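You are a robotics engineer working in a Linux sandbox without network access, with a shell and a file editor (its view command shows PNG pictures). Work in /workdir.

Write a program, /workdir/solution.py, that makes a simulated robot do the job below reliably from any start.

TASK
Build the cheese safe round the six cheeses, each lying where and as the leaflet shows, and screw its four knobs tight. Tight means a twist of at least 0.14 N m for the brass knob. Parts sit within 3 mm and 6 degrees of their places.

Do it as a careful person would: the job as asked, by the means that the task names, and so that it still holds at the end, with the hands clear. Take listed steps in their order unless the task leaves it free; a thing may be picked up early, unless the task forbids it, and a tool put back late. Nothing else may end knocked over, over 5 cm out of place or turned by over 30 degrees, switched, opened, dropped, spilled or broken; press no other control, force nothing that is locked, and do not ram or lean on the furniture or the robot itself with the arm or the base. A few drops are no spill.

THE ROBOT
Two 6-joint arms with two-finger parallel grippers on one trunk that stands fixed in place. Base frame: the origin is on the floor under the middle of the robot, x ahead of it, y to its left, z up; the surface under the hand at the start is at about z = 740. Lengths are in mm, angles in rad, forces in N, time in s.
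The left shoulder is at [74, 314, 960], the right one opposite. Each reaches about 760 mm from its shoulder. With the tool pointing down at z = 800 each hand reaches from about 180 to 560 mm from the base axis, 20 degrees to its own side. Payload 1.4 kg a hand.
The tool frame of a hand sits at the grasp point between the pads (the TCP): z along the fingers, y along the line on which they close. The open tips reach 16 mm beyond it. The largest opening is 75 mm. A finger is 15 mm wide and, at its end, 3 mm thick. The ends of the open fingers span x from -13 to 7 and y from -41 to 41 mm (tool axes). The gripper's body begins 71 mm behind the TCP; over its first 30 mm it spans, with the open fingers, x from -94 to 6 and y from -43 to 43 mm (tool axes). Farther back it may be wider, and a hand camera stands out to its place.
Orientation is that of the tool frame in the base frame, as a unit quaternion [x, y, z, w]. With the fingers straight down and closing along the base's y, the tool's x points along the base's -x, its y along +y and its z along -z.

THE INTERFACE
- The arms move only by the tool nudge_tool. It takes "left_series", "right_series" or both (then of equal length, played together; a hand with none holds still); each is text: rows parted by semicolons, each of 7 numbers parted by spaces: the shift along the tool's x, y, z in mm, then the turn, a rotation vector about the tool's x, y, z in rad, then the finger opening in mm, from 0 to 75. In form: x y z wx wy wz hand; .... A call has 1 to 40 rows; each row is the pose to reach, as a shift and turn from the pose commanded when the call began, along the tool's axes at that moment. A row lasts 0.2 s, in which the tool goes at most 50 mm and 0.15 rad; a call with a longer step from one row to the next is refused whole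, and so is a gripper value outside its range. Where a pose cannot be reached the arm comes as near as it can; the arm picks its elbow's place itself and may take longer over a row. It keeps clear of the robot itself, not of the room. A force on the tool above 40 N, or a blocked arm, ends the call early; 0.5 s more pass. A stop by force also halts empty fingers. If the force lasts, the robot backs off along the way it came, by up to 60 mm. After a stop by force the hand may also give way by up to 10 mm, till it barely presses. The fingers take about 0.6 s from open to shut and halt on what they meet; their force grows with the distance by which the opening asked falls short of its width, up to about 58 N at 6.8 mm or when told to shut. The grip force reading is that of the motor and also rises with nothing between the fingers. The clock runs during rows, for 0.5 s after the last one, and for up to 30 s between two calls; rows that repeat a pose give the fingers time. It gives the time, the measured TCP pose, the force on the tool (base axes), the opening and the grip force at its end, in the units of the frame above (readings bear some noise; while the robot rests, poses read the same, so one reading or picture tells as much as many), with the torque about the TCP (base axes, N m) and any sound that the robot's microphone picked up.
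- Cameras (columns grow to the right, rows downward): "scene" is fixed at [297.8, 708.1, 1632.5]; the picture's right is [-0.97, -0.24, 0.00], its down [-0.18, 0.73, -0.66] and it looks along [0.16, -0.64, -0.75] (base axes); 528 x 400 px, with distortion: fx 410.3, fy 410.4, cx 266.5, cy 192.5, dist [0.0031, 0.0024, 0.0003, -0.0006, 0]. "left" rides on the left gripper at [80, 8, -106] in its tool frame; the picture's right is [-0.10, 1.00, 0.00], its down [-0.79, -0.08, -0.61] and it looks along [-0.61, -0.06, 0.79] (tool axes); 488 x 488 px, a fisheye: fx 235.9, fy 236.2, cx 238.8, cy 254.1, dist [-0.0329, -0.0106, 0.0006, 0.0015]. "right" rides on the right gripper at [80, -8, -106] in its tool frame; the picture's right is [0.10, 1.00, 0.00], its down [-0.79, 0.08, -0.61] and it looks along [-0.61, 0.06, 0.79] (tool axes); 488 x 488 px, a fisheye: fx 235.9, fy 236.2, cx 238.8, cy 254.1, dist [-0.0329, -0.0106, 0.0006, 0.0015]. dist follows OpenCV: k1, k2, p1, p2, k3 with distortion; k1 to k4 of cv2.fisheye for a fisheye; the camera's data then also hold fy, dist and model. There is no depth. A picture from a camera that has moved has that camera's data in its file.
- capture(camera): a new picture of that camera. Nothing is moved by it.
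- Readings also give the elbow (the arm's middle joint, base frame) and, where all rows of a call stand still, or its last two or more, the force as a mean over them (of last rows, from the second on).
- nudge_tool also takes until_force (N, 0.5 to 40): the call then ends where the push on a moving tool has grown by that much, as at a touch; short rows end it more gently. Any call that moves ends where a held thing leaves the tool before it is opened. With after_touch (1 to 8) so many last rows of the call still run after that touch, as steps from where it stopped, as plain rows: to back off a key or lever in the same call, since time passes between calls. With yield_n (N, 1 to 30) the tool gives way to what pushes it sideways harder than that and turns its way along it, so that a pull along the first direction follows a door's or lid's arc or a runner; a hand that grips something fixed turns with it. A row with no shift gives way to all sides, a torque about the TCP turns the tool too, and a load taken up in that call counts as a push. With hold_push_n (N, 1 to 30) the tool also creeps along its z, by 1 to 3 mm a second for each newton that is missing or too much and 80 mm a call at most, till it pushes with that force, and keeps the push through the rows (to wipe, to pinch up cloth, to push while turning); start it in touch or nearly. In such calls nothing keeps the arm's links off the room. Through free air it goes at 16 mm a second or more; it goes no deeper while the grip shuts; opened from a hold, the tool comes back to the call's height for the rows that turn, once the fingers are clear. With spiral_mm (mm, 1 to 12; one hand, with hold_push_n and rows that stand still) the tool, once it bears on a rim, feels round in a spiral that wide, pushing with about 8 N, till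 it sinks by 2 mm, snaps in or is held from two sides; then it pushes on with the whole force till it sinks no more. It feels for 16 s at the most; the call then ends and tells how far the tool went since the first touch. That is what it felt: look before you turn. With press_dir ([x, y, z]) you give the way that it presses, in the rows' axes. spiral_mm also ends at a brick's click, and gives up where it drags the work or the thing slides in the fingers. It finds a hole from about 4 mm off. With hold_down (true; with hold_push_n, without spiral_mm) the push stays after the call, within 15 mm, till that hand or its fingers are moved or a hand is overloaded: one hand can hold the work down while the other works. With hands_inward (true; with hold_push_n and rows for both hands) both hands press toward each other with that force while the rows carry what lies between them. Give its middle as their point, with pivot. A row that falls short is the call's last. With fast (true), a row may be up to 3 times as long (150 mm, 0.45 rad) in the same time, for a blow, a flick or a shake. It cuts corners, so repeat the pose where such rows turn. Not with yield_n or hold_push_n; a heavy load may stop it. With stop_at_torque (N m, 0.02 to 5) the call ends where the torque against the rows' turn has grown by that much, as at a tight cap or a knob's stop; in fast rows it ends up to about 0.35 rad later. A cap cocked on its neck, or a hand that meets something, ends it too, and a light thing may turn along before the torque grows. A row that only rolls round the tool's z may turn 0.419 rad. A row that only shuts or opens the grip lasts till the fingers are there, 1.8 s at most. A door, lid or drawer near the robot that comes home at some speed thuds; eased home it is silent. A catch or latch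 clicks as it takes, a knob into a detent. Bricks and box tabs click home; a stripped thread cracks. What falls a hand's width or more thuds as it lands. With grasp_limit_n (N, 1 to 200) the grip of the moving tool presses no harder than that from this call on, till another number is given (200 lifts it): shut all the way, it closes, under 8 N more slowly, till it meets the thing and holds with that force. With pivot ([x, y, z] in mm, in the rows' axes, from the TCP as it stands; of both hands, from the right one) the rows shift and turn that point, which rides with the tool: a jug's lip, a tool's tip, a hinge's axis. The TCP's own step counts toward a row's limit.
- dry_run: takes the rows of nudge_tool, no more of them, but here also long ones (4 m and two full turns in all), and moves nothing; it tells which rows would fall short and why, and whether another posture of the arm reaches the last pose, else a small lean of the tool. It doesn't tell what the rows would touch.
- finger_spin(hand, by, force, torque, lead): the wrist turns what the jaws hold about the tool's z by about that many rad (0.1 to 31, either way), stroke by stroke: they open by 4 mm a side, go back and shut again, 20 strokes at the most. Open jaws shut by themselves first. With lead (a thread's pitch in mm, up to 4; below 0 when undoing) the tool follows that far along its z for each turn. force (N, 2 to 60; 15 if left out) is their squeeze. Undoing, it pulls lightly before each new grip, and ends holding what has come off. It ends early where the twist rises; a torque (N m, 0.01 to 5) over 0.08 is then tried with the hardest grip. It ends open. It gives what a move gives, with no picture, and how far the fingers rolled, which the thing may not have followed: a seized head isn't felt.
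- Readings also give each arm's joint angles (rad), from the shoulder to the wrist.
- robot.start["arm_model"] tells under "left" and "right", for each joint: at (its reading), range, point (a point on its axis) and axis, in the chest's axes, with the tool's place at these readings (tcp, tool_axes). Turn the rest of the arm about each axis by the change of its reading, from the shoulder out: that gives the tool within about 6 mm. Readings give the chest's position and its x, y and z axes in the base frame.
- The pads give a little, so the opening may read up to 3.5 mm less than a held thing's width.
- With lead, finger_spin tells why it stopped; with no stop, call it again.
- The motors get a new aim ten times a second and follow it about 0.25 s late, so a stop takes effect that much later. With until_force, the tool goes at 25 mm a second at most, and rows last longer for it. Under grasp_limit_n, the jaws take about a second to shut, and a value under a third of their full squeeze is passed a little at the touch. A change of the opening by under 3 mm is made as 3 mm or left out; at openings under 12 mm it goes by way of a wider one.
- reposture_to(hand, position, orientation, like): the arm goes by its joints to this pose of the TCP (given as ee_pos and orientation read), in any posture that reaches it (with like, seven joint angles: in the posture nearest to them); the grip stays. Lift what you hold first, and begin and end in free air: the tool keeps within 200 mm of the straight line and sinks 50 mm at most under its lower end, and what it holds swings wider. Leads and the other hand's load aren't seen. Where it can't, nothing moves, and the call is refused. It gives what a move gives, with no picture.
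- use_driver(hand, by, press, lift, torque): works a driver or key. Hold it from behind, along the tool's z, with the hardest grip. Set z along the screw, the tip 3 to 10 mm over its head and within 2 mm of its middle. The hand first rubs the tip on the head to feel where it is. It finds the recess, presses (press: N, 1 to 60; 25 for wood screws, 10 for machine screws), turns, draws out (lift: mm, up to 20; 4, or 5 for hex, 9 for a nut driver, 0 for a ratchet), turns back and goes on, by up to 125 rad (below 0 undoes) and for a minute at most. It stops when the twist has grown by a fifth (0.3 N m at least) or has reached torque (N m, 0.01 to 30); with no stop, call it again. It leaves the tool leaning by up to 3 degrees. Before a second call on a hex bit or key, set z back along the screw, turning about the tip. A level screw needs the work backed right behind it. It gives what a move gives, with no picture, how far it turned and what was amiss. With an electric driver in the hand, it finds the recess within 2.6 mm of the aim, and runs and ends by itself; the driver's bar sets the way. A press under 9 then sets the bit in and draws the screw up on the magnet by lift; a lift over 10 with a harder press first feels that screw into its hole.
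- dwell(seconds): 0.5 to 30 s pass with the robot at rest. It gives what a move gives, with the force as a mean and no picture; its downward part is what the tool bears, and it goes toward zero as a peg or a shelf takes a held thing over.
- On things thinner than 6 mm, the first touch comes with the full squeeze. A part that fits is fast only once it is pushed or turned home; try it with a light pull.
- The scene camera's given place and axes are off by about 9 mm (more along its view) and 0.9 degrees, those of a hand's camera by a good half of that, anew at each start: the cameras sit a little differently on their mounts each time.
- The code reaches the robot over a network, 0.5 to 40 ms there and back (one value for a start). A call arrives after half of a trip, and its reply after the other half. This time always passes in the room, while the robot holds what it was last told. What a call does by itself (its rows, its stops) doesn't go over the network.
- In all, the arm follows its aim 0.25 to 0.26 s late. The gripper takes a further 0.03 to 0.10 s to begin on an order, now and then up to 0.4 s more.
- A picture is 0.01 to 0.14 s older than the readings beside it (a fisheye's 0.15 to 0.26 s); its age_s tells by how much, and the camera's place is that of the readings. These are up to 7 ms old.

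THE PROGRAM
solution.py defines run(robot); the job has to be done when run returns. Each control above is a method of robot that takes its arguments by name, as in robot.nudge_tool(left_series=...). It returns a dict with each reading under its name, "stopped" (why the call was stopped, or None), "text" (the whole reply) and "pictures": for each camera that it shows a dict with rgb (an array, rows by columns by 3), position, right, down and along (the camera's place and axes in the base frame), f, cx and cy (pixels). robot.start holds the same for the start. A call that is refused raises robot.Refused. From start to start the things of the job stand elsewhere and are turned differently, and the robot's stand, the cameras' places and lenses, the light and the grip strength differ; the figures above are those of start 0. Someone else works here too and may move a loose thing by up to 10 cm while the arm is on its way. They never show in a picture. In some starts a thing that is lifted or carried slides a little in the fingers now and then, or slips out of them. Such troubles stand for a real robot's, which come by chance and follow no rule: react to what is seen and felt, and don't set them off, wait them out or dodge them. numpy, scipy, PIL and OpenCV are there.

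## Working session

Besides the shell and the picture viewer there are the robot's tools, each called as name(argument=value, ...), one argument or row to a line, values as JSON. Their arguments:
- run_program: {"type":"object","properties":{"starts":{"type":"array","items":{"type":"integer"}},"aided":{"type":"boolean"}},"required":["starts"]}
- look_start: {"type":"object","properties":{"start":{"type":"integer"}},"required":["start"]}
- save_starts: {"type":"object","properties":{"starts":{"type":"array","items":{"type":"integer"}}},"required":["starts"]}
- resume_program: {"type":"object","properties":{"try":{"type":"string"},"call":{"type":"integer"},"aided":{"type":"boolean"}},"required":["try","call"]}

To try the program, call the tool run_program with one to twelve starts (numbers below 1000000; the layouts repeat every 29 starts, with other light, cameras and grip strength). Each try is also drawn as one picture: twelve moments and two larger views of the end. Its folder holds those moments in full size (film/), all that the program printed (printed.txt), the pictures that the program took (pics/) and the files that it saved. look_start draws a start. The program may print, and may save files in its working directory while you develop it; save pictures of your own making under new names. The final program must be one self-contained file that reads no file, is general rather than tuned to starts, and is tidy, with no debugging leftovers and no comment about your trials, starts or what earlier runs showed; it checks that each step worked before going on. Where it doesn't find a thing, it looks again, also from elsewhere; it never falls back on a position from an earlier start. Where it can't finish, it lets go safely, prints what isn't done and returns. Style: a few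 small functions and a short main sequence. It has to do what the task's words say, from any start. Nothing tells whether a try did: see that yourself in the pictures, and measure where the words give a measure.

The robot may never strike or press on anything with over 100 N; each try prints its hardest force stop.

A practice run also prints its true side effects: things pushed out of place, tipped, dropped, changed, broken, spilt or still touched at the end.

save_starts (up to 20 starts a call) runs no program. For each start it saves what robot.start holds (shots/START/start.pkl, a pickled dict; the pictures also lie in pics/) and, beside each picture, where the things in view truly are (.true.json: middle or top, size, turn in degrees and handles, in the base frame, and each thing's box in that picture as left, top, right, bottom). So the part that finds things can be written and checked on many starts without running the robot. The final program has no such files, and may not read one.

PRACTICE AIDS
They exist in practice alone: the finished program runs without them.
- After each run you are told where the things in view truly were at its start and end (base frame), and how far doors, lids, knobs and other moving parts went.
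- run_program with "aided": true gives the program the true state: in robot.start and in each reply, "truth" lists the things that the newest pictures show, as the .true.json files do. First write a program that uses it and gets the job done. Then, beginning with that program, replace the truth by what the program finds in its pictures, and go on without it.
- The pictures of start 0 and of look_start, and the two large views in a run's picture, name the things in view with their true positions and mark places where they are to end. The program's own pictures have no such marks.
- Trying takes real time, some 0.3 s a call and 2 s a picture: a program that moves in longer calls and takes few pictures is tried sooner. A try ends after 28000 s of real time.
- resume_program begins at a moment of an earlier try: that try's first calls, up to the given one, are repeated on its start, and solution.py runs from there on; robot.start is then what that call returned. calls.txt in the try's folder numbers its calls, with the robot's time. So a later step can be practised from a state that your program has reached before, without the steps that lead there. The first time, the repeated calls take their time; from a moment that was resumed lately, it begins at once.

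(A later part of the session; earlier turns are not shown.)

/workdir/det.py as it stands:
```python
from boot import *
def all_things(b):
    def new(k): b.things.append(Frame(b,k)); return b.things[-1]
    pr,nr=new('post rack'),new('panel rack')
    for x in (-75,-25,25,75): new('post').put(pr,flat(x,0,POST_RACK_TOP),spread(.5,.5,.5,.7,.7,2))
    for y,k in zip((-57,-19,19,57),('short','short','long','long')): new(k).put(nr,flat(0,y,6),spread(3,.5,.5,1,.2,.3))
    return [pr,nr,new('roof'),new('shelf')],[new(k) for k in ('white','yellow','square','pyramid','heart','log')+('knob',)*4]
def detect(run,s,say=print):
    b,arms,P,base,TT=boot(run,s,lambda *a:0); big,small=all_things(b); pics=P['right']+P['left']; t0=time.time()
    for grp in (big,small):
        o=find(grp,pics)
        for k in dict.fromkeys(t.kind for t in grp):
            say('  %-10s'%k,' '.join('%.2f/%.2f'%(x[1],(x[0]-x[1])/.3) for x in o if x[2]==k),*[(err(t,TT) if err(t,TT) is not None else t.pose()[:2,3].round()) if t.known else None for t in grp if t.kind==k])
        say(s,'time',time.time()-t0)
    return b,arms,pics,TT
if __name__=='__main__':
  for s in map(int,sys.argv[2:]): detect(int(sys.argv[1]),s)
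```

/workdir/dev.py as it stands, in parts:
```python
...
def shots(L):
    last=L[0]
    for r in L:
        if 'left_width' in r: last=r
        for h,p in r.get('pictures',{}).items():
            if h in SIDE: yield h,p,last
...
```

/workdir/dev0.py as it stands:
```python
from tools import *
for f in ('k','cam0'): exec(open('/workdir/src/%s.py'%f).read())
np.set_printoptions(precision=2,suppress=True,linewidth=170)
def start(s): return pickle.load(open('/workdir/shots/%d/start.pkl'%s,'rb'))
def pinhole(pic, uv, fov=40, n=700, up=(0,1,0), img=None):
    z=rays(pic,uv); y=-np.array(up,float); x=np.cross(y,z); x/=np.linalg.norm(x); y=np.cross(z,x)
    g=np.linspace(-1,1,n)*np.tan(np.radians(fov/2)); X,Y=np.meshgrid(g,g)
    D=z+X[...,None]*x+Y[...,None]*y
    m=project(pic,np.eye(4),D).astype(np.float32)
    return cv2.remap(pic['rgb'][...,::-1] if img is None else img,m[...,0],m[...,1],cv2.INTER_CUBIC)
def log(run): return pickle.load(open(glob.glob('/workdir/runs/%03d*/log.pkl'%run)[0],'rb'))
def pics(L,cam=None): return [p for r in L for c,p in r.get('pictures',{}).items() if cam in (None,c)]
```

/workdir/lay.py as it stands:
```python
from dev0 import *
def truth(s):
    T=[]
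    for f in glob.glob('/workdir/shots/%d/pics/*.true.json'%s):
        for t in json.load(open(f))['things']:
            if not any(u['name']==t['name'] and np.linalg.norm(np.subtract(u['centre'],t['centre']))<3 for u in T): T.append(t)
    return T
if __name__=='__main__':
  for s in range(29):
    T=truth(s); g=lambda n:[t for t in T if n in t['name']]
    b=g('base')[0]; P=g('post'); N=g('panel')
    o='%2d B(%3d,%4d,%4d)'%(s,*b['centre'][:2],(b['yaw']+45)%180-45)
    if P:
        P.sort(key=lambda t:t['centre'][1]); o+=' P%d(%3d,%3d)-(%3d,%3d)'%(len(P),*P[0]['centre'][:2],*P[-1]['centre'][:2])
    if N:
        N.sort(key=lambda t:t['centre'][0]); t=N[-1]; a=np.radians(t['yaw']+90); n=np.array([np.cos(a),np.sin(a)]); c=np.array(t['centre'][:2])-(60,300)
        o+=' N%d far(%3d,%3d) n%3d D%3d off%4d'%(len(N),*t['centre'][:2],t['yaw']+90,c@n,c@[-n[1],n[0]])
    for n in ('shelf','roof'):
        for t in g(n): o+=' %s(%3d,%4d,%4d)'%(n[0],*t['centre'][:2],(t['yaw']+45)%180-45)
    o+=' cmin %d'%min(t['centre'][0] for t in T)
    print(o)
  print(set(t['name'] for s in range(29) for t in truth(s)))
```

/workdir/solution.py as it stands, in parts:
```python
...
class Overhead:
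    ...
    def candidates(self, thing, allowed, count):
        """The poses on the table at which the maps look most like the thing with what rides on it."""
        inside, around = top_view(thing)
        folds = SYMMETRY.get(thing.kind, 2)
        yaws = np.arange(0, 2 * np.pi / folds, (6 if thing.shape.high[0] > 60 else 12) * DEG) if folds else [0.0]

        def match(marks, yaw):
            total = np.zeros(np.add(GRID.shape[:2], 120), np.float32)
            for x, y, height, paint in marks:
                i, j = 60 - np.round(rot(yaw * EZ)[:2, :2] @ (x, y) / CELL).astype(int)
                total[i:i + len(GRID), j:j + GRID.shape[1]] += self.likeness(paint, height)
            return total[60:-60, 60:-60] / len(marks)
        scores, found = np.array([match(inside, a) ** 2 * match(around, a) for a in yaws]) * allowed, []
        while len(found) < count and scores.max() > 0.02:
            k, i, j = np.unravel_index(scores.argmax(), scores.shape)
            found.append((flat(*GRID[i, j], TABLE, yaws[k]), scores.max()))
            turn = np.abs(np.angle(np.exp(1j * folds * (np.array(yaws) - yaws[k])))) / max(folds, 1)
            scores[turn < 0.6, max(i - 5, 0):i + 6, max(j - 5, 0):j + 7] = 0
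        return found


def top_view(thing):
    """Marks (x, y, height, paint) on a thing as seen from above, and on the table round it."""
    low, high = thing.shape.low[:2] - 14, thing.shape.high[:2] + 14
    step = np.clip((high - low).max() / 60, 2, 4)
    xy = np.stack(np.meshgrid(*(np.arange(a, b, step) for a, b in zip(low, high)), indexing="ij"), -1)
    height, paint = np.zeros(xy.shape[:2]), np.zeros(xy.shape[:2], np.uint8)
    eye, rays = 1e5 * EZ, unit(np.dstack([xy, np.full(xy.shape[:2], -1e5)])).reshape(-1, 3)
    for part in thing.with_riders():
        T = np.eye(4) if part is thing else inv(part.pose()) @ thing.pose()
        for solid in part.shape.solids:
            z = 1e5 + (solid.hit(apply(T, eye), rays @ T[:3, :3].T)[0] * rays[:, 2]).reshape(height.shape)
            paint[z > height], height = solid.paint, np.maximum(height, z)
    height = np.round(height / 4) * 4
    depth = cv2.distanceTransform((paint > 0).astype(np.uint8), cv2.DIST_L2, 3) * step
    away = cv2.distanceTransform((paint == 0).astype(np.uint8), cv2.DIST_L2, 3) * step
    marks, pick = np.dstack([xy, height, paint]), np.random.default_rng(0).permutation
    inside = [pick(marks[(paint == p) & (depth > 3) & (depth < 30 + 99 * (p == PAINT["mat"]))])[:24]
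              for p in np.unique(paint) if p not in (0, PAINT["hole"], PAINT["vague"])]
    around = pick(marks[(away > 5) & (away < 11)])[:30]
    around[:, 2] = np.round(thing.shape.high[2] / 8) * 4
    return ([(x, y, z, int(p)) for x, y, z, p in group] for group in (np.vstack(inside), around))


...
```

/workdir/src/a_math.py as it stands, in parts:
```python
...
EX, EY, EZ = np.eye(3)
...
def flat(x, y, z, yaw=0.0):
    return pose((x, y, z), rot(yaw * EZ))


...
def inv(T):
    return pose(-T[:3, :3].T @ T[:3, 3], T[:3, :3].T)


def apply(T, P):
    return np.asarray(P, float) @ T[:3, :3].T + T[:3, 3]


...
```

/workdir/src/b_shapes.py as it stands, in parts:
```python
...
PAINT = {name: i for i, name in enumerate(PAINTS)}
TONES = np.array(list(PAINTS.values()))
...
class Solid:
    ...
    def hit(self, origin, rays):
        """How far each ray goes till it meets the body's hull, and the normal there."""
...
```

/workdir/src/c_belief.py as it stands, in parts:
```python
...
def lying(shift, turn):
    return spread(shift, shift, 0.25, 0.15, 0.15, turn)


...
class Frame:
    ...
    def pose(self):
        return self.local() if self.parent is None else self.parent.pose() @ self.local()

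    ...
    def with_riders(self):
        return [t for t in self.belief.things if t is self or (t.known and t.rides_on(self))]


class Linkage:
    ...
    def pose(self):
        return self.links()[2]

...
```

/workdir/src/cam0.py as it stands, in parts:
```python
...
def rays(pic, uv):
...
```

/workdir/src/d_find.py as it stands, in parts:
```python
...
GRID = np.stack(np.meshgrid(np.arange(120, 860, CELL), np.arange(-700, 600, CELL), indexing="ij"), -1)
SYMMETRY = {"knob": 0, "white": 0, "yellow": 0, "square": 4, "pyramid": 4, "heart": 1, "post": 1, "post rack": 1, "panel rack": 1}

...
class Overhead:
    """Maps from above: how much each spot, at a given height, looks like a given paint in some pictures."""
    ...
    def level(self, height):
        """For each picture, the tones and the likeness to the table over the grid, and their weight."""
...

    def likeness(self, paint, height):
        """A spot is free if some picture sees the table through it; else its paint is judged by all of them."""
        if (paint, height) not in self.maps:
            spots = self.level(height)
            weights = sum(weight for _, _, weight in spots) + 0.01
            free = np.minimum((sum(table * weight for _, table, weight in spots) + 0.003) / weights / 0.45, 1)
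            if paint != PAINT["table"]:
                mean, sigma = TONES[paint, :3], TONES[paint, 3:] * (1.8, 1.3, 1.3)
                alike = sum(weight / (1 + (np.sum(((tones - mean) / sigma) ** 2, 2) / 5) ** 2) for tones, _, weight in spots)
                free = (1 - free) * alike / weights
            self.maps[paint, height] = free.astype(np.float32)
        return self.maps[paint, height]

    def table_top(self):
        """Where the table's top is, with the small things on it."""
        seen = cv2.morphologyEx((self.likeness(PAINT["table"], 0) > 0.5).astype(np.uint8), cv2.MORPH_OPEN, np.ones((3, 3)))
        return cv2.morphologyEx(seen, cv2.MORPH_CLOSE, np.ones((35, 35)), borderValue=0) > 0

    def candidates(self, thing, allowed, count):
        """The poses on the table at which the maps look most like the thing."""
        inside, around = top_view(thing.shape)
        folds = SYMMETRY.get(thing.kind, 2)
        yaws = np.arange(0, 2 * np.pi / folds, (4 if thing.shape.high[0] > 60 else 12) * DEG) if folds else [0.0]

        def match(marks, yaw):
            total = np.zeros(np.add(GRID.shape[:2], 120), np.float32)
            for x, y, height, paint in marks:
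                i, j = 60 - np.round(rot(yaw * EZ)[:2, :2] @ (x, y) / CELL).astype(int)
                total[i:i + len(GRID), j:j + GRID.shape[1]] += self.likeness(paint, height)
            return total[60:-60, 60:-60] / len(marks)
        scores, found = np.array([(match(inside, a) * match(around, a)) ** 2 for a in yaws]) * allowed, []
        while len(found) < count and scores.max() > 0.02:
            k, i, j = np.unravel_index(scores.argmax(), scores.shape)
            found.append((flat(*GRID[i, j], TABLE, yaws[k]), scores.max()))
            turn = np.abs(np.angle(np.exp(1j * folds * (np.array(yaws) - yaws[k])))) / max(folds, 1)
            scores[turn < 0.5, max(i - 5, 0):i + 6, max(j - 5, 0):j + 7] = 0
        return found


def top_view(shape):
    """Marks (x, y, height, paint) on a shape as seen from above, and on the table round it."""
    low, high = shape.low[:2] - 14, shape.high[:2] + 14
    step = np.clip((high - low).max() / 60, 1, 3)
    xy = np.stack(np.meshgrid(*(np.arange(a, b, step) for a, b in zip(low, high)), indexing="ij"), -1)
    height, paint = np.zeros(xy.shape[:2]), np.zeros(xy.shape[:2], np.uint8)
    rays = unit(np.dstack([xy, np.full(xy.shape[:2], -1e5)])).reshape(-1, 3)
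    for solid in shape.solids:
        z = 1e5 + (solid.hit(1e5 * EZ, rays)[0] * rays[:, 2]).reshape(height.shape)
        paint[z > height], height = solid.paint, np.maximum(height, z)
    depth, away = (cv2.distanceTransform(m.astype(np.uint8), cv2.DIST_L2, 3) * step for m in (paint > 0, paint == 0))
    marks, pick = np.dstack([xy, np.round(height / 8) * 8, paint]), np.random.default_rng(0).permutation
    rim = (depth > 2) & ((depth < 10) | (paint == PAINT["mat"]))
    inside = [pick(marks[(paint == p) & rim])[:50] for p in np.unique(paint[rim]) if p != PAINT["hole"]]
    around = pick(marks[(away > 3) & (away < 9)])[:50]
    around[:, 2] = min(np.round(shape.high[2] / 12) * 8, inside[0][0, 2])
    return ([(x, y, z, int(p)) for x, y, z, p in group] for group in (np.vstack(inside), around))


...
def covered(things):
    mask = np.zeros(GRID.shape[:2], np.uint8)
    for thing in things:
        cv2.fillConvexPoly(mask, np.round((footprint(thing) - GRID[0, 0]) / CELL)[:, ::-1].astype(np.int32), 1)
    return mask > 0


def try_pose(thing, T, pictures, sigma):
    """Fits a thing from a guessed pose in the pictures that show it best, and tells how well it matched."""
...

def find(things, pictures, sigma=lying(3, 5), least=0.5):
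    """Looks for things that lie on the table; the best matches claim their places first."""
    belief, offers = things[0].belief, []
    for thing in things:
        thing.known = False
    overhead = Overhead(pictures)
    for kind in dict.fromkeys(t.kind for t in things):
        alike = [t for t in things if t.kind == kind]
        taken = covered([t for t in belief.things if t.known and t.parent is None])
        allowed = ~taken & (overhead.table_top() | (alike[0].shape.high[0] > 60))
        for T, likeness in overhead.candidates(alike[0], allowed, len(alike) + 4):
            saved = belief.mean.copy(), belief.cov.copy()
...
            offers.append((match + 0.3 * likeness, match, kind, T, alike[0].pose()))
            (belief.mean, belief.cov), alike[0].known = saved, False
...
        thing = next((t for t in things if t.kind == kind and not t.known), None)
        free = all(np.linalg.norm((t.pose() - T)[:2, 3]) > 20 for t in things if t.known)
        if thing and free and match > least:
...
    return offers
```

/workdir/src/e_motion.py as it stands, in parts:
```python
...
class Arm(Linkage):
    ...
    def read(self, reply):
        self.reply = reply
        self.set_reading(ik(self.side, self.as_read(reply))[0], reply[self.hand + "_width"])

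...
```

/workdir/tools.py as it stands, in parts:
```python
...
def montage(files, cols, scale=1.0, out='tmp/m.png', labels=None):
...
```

```bash
cd /workdir && python - <<'E'
p='src/d_find.py'; s=open(p).read()
a=s.index('    def likeness'); e=s.index('    def table_top')
s=s[:a]+'''    def likeness(self, paint, height):
        if (paint, height) not in self.maps:
            total, weights = 0.005 * (paint == PAINT["table"]), 0.01
            for tones, table, weight in self.level(height):
                misfit = np.sum(((tones - TONES[paint, :3]) / TONES[paint, 3:] / (1.8, 1.3, 1.3)) ** 2, 2)
                total += weight * (1.4 * table if paint == PAINT["table"] else (1 - table ** 2) / (1 + (misfit / 6) ** 2))
                weights += weight
            self.maps[paint, height] = np.minimum(total / weights, 1).astype(np.float32)
        return self.maps[paint, height]

'''+s[e:]
s=s.replace('''def top_view(shape):
    """Marks (x, y, height, paint) on a shape as seen from above, and on the table round it."""
''','''def top_view(thing):
    """Marks (x, y, height, paint) on a thing and its riders as seen from above, and on the table round it."""
    shape = thing.shape
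''').replace("top_view(thing.shape)","top_view(thing)")
s=s.replace('''    for solid in shape.solids:
        z = 1e5 + (solid.hit(1e5 * EZ, rays)[0] * rays[:, 2]).reshape(height.shape)
        paint[z > height], height = solid.paint, np.maximum(height, z)
''','''    for part in thing.with_riders():
        T = inv(part.pose()) @ thing.pose()
        for solid in part.shape.solids:
            z = 1e5 + (solid.hit(apply(T, 1e5 * EZ), rays @ T[:3, :3].T)[0] * rays[:, 2]).reshape(height.shape)
            paint[z > height], height = solid.paint, np.maximum(height, z)
''')
s=s.replace('''(paint == PAINT["mat"]))
    inside = [pick(marks[(paint == p) & rim])[:50] for p in np.unique(paint[rim]) if p != PAINT["hole"]]''','''(paint == PAINT["mat"]) | (height > 100))
    inside = [pick(marks[(paint == p) & rim])[:60] for p in np.unique(paint[rim]) if p not in (PAINT["hole"], PAINT["brass"] * (height.max() > 100))]''')
s=s.replace("min(np.round(shape.high[2] / 12) * 8, inside[0][0, 2])","np.round(shape.high[2] / 12) * 8")
a=s.index('def find(')
s=s[:a]+'''def find(things, pictures, sigma=lying(3, 5), least=0.55):
    """Looks for things that lie on the table; the best matches claim their places first."""
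    belief, offers = things[0].belief, []
    for thing in things:
        thing.known = False
    overhead = Overhead(pictures)
    free = ~covered([t for t in belief.things if t.known and t.parent is None])
    for kind in dict.fromkeys(t.kind for t in things):
        alike = [t for t in things if t.kind == kind]
        guesses = overhead.candidates(alike[0], free & (overhead.table_top() | (alike[0].shape.high[0] > 60)), len(alike) + 3)
        if "rack" in kind:
            guesses += [(T @ flat(0, 0, 0, np.pi), likeness) for T, likeness in guesses]
        for T, likeness in guesses:
            saved = belief.mean.copy(), belief.cov.copy()
            match = try_pose(alike[0], T, pictures, sigma)
            offers.append((match + 0.3 * likeness, match, kind, T, alike[0].pose()))
            (belief.mean, belief.cov), alike[0].known = saved, False
    for _, match, kind, guess, T in sorted(offers, key=lambda offer: -offer[0]):
        thing = next((t for t in things if t.kind == kind and not t.known), None)
        if thing and match > least and all(np.linalg.norm((t.pose() - T)[:2, 3]) > 20 for t in things if t.known):
            try_pose(thing, guess, pictures, sigma)
    return offers
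'''
s=s.replace(', "post rack": 1, "panel rack": 1}','}')
open(p,'w').write(s)
p='det.py'; s=open(p).read()
s=s.replace("    for grp in (big,small):\n","    for grp in (big[2:],big[:1],big[1:2],small,small):\n        grp=[t for t in grp if not t.known]\n        if not grp: continue\n").replace("        say(s,'time',time.time()-t0)","    say(s,'time',time.time()-t0)")
open(p,'w').write(s)
E
export OMP_NUM_THREADS=1; (python det.py 17 0 14 17 > tmp/a.txt 2>&1 & python det.py 17 3 9 21 > tmp/b.txt 2>&1; wait); cat tmp/a.txt tmp/b.txt | grep -v "roof\|shelf\|yellow\|square" | cut -c1-150
```

```text
  post rack  0.68/0.26 0.32/0.22 0.39/0.22 0.25/0.21 0.64/0.26 0.32/0.22 0.38/0.22 0.25/0.21 [489. 244.]
  panel rack 0.64/0.27 0.30/0.21 0.16/0.19 0.19/0.19 0.80/0.27 0.30/0.21 0.17/0.19 0.20/0.19 [625. 241.]
  white      0.84/0.72 0.55/0.56 0.58/0.51 0.19/0.31 [-7.42  0.42 -0.08  0.  ]
  pyramid    0.45/0.77 0.42/0.74 0.72/0.69 0.46/0.64 [-5.87 -0.23  0.04  1.02]
  heart      0.80/0.73 0.49/0.69 0.50/0.61 0.47/0.57 [-5.2   0.09 -0.06  0.66]
  log        0.73/0.66 0.64/0.32 0.30/0.31 0.29/0.31 [-6.63  0.19 -0.12  0.22]
  knob       0.75/0.75 0.78/0.74 0.76/0.66 0.74/0.48 0.73/0.31 0.37/0.24 0.30/0.24 [423. 361.] [428. 416.] [372. 269.] [668. 389.]
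0 time 24.88121199607849
  post rack  0.69/0.52 0.42/0.36 0.42/0.35 0.47/0.29 0.63/0.52 0.41/0.36 0.41/0.35 0.40/0.29 [290. 215.]
  panel rack 0.63/0.42 0.60/0.28 0.20/0.27 0.24/0.25 0.78/0.42 0.56/0.28 0.21/0.27 0.24/0.25 [465. 242.]
  white      0.72/0.68 0.52/0.55 0.55/0.51 0.32/0.32 [-3.44  0.02 -0.02  0.  ]
  pyramid    0.79/0.75 0.34/0.67 0.32/0.64 0.58/0.58 [-3.02 -0.21 -0.05  0.39]
  heart      0.70/0.84 0.51/0.75 0.44/0.64 0.43/0.61 [-3.52 -0.58 -0.11  0.37]
  log        0.24/0.29 0.25/0.28 0.31/0.28 0.31/0.28 None
  knob       0.71/0.81 0.78/0.64 0.81/0.61 0.41/0.33 0.30/0.29 0.33/0.25 0.34/0.25 [467. 431.] [ 413. -130.] [253. -30.] None
  log        0.22/0.29 0.16/0.23 0.37/0.23 0.36/0.23 None
  knob       0.41/0.32 0.15/0.09 0.11/0.08 0.21/0.07 None
14 time 27.438629865646362
  post rack  0.67/0.38 0.35/0.23 0.35/0.20 0.15/0.18 0.59/0.38 0.35/0.23 0.32/0.20 0.15/0.18 [373. 335.]
  panel rack 0.61/0.39 0.58/0.28 0.23/0.27 0.50/0.21 0.74/0.39 0.53/0.28 0.24/0.27 0.45/0.21 [537. 262.]
  white      0.78/0.79 0.57/0.58 0.56/0.50 0.27/0.31 [-3.52  0.91 -0.02  0.  ]
  pyramid    0.79/0.73 0.35/0.68 0.35/0.68 0.54/0.56 [-2.59 -1.57 -0.   -1.9 ]
  heart      0.77/0.85 0.49/0.72 0.45/0.71 0.41/0.69 [-3.77 -0.68 -0.08  0.08]
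  log        0.76/0.44 0.28/0.33 0.27/0.31 0.24/0.30 [-4.44  2.76 -0.09  0.95]
  knob       0.73/0.83 0.63/0.51 0.24/0.27 0.35/0.24 0.34/0.24 0.29/0.23 0.20/0.14 [384. 497.] [427. 308.] None None
  knob       0.20/0.14 0.06/0.10 0.19/0.08 0.20/0.08 0.16/0.07 None None
17 time 26.298394680023193
  post rack  0.71/0.26 0.16/0.22 0.35/0.20 0.15/0.19 0.67/0.26 0.16/0.22 0.37/0.20 0.15/0.19 [490. 216.]
  panel rack 0.65/0.31 0.59/0.22 0.30/0.22 0.30/0.19 0.80/0.31 0.56/0.22 0.30/0.22 0.30/0.19 [652. 155.]
  white      0.61/0.57 0.84/0.56 0.58/0.48 0.35/0.34 [-4.66  0.06 -0.13  0.  ]
  pyramid    0.81/0.73 0.48/0.66 0.51/0.65 0.48/0.58 [-5.05 -0.73 -0.09  2.84]
  heart      0.74/0.73 0.57/0.67 0.55/0.67 0.53/0.56 [-4.47 -2.03 -0.05 -0.16]
  log        0.75/0.73 0.39/0.37 0.58/0.32 0.33/0.32 [-8.99  0.83 -0.35  0.36]
  knob       0.74/0.77 0.78/0.77 0.77/0.75 0.76/0.68 0.34/0.27 0.33/0.24 0.41/0.24 [417. 343.] [342. 172.] [355.  56.] [ 319. -306.]
3 time 25.025495290756226
  post rack  0.70/0.27 0.26/0.20 0.35/0.19 0.52/0.18 0.66/0.27 0.28/0.20 0.34/0.19 0.50/0.18 [476.  77.]
  panel rack 0.43/0.31 0.55/0.25 0.26/0.22 0.49/0.20 0.67/0.31 0.49/0.25 0.27/0.22 0.41/0.20 [649. 103.]
  white      0.57/0.57 0.55/0.51 0.27/0.36 0.42/0.35 None
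  pyramid    0.79/0.77 0.48/0.63 0.74/0.61 0.49/0.58 [-5.71  0.29  0.03  1.24]
  heart      0.74/0.76 0.51/0.73 0.48/0.66 0.47/0.63 [-4.37 -0.06 -0.09  0.04]
  log        0.79/0.74 0.17/0.34 0.48/0.32 0.52/0.31 [-5.95  1.35 -0.55  0.61]
  knob       0.79/0.71 0.81/0.64 0.81/0.62 0.80/0.53 0.31/0.28 0.35/0.26 0.25/0.24 [418. -58.] [454. 226.] [496. 249.] [576. 329.]
  white      0.27/0.35 0.69/0.33 0.82/0.30 0.24/0.27 [-1.44  2.69 -0.13  0.  ]
9 time 27.101991891860962
  post rack  0.73/0.27 0.37/0.20 0.25/0.18 0.12/0.18 0.69/0.27 0.38/0.20 0.25/0.18 0.13/0.18 [438. 184.]
  panel rack 0.57/0.25 0.29/0.22 0.27/0.20 0.48/0.18 0.70/0.25 0.30/0.22 0.29/0.20 0.51/0.18 [659. 117.]
  white      0.80/0.80 0.51/0.55 0.56/0.49 0.38/0.37 [-8.29  3.3  -0.03  0.  ]
  pyramid    0.35/0.74 0.41/0.72 0.74/0.71 0.32/0.58 [-7.15  2.24 -0.11 -0.78]
  heart      0.76/0.85 0.47/0.73 0.42/0.72 0.43/0.65 [-6.13  1.77 -0.1   0.62]
  log        0.81/0.61 0.50/0.32 0.22/0.31 0.33/0.31 [-5.94  4.98 -0.25  0.53]
  knob       0.74/0.82 0.76/0.70 0.74/0.69 0.79/0.55 0.37/0.28 0.31/0.27 0.28/0.25 [ 316. -118.] [320.  43.] [316. 290.] [344. 241.]
21 time 24.760284185409546
```

```bash
cd /workdir && cat > z.py <<'E'
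from det import *
L=log(17,14); R=[p['rgb'] for h,p,l in shots(L)][2:]
ims=[]
for i,box in ((2,(150,0,390,120)),(8,(180,0,420,120)),(9,(120,0,360,120)),(11,(0,130,240,250))):
    x0,y0,x1,y1=box; im=R[i][y0:y1,x0:x1,::-1][::-1,::-1]; ims.append((255*(im/255.)**.5).astype(np.uint8))
montage(ims,2,3)
print(R[9][22:40:3,225:260:5].tolist())
E
python z.py; python lay.py
```

```text
[[[6, 4, 3], [7, 5, 5], [6, 5, 6], [6, 5, 4], [2, 4, 4], [5, 0, 0], [78, 50, 18]], [[3, 2, 0], [8, 6, 6], [12, 8, 7], [6, 8, 4], [7, 8, 8], [33, 17, 3], [14, 1, 0]], [[6, 6, 4], [5, 6, 5], [7, 7, 5], [8, 9, 7], [4, 7, 6], [33, 16, 0], [56, 25, 3]], [[5, 3, 1], [11, 10, 6], [10, 10, 8], [5, 6, 5], [5, 1, 4], [6, 2, 0], [81, 46, 14]], [[7, 4, 5], [5, 4, 2], [11, 11, 10], [12, 12, 10], [9, 9, 8], [7, 7, 8], [4, 0, 0]], [[32, 33, 32], [25, 28, 24], [22, 25, 21], [13, 13, 10], [8, 11, 8], [6, 6, 4], [7, 6, 7]]]
 0 B(688,  15,  -4) P4(492,168)-(494,318) N4 far(687,240) n  0 D627 off -60 s(450,-453, 101) r(652,-372,  94) cmin 382
 1 B(575, -81,   1) P4(445,138)-(405,282) N4 far(705,193) n -3 D649 off -73 s(356,-467,  93) r(540,-345,  84) cmin 272
 2 B(487,-132,  94) P4(333,179)-(359,326) N4 far(565,159) n 17 D441 off-282 s(302,-459,  86) r(490,-430,  92) cmin 241
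 3 B(638,-130,  84) P4(499,141)-(490,291) N4 far(714,138) n-16 D673 off  24 s(381,-524,  86) r(558,-453,  91) cmin 341
 4 B(536, -66,  79) P4(324,131)-(313,281) N4 far(541,212) n  2 D477 off-104 s(271,-498,  95) r(469,-409, 102) cmin 226
 5 B(611,  11,   7) P4(333,260)-(327,410) N4 far(664,306) n -4 D602 off  48 s(328,-374,  88) r(522,-396,  82) cmin 293
 6 B(652, -94,  11) P4(443,164)-(444,314) N4 far(699,181) n-12 D649 off  16 s(400,-484,  77) r(606,-394,  91) cmin 307
 7 B(636, -79, -13) P4(428,143)-(413,292) N4 far(756,193) n 17 D634 off-305 s(397,-473, 103) r(595,-425,  86) cmin 297
 8 B(489, -76,  91) P4(342,154)-(318,302) N4 far(559,175) n-13 D514 off  -9 s(271,-467,  98) r(465,-390,  99) cmin 233
 9 B(549,-197,  90) P4(483,  1)-(475,151) N4 far(712, 99) n -3 D661 off-166 s(411,-508,  75) r(602,-458,  87) cmin 329
10 B(678, -27,  82) P4(410,239)-(441,386) N4 far(630,240) n -1 D570 off -50 s(370,-295,  92) r(555,-361,  84) cmin 354
11 B(551, -46,  90) P4(377,240)-(347,387) N4 far(574,316) n  2 D514 off  -1 s(322,-365,  95) r(540,-310,   1) cmin 261
12 B(700, -56,  15) P4(357,182)-(422,317) N4 far(649,205) n  2 D585 off-115 s(395,-497,  75) r(607,-416,  94) cmin 357
13 B(646, -74,  -2) P4(433,159)-(433,309) N4 far(670,204) n 23 D523 off-326 s(416,-578,  89) r(558,-376,   2) cmin 317
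14 B(599, -31,  79) P4(286,139)-(298,289) N4 far(523,235) n -6 D467 off -16 s(248,-358,  91) r(435,-424,  81) cmin 186
15 B(527,-139,  90) P4(414,150)-(397,299) N4 far(650,156) n 21 D499 off-345 s(338,-484,  87) r(544,-431,  80) cmin 279
16 B(562, -52,   9) P4(355,194)-(364,344) N4 far(611,311) n 30 D482 off-265 s(339,-445, 108) r(539,-383,  86) cmin 339
17 B(534, -32,  88) P4(375,260)-(375,410) N4 far(597,258) n -2 D538 off -23 s(330,-318,  98) r(517,-298,  92) cmin 268
18 B(567, -95, -13) P4(510,241)-(434,371) N4 far(735,229) n -2 D677 off -47 s(371,-440,  97) r(578,-333,  -3) cmin 371
19 B(530, -65,   4) P4(313,151)-(351,297) N4 far(575,162) n -6 D526 off -83 s(263,-383,  86) r(507,-434,  93) cmin 218
20 B(604,-155,  90) P4(457,128)-(496,273) N4 far(730,187) n 25 D559 off-385 s(413,-534,  92) r(616,-439,  87) cmin 335
21 B(545,-170,   8) P4(453,108)-(431,256) N4 far(714, 79) n-31 D674 off 147 s(378,-499, 104) r(580,-476,  91) cmin 316
22 B(573, -43,  84) P4(404,119)-(331,250) N4 far(635,236) n  8 D560 off-143 s(269,-507,  94) r(453,-384,  96) cmin 220
23 B(664,-109,  83) P4(479, 51)-(473,201) N4 far(712,178) n  4 D641 off-167 s(411,-531,  87) r(627,-532,  73) cmin 374
24 B(629,  14,  93) P4(457,286)-(446,435) N4 far(678,315) n 14 D603 off-134 s(400,-353,  91) r(594,-318,  86) cmin 318
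25 B(652, -15,  87) P4(398,153)-(380,302) N4 far(629,254) n -5 D570 off   3 s(406,-490,  95) r(536,-258,  -3) cmin 280
26 B(559, -53,   6) P4(382,220)-(400,369) N4 far(605,239) n-17 D539 off 101 s(381,-467,  97) r(561,-374,  88) cmin 292
27 B(506,-176,  -2) P4(379,149)-(433,289) N4 far(634, 75) n  3 D561 off-254 s(313,-531,  89) r(510,-484,  86) cmin 249
28 B(622, -30,  85) P4(494,230)-(486,379) N4 far(729,233) n-26 D630 off 233 s(439,-441,  87) r(621,-397,  87) cmin 439
{'round white cheese', 'round yellow cheese', 'short gauze panel', 'pyramid cheese', 'heart cheese', 'wooden roof', 'long gauze panel', 'grooved post', 'marble base', 'log cheese', 'slatted shelf'}
```

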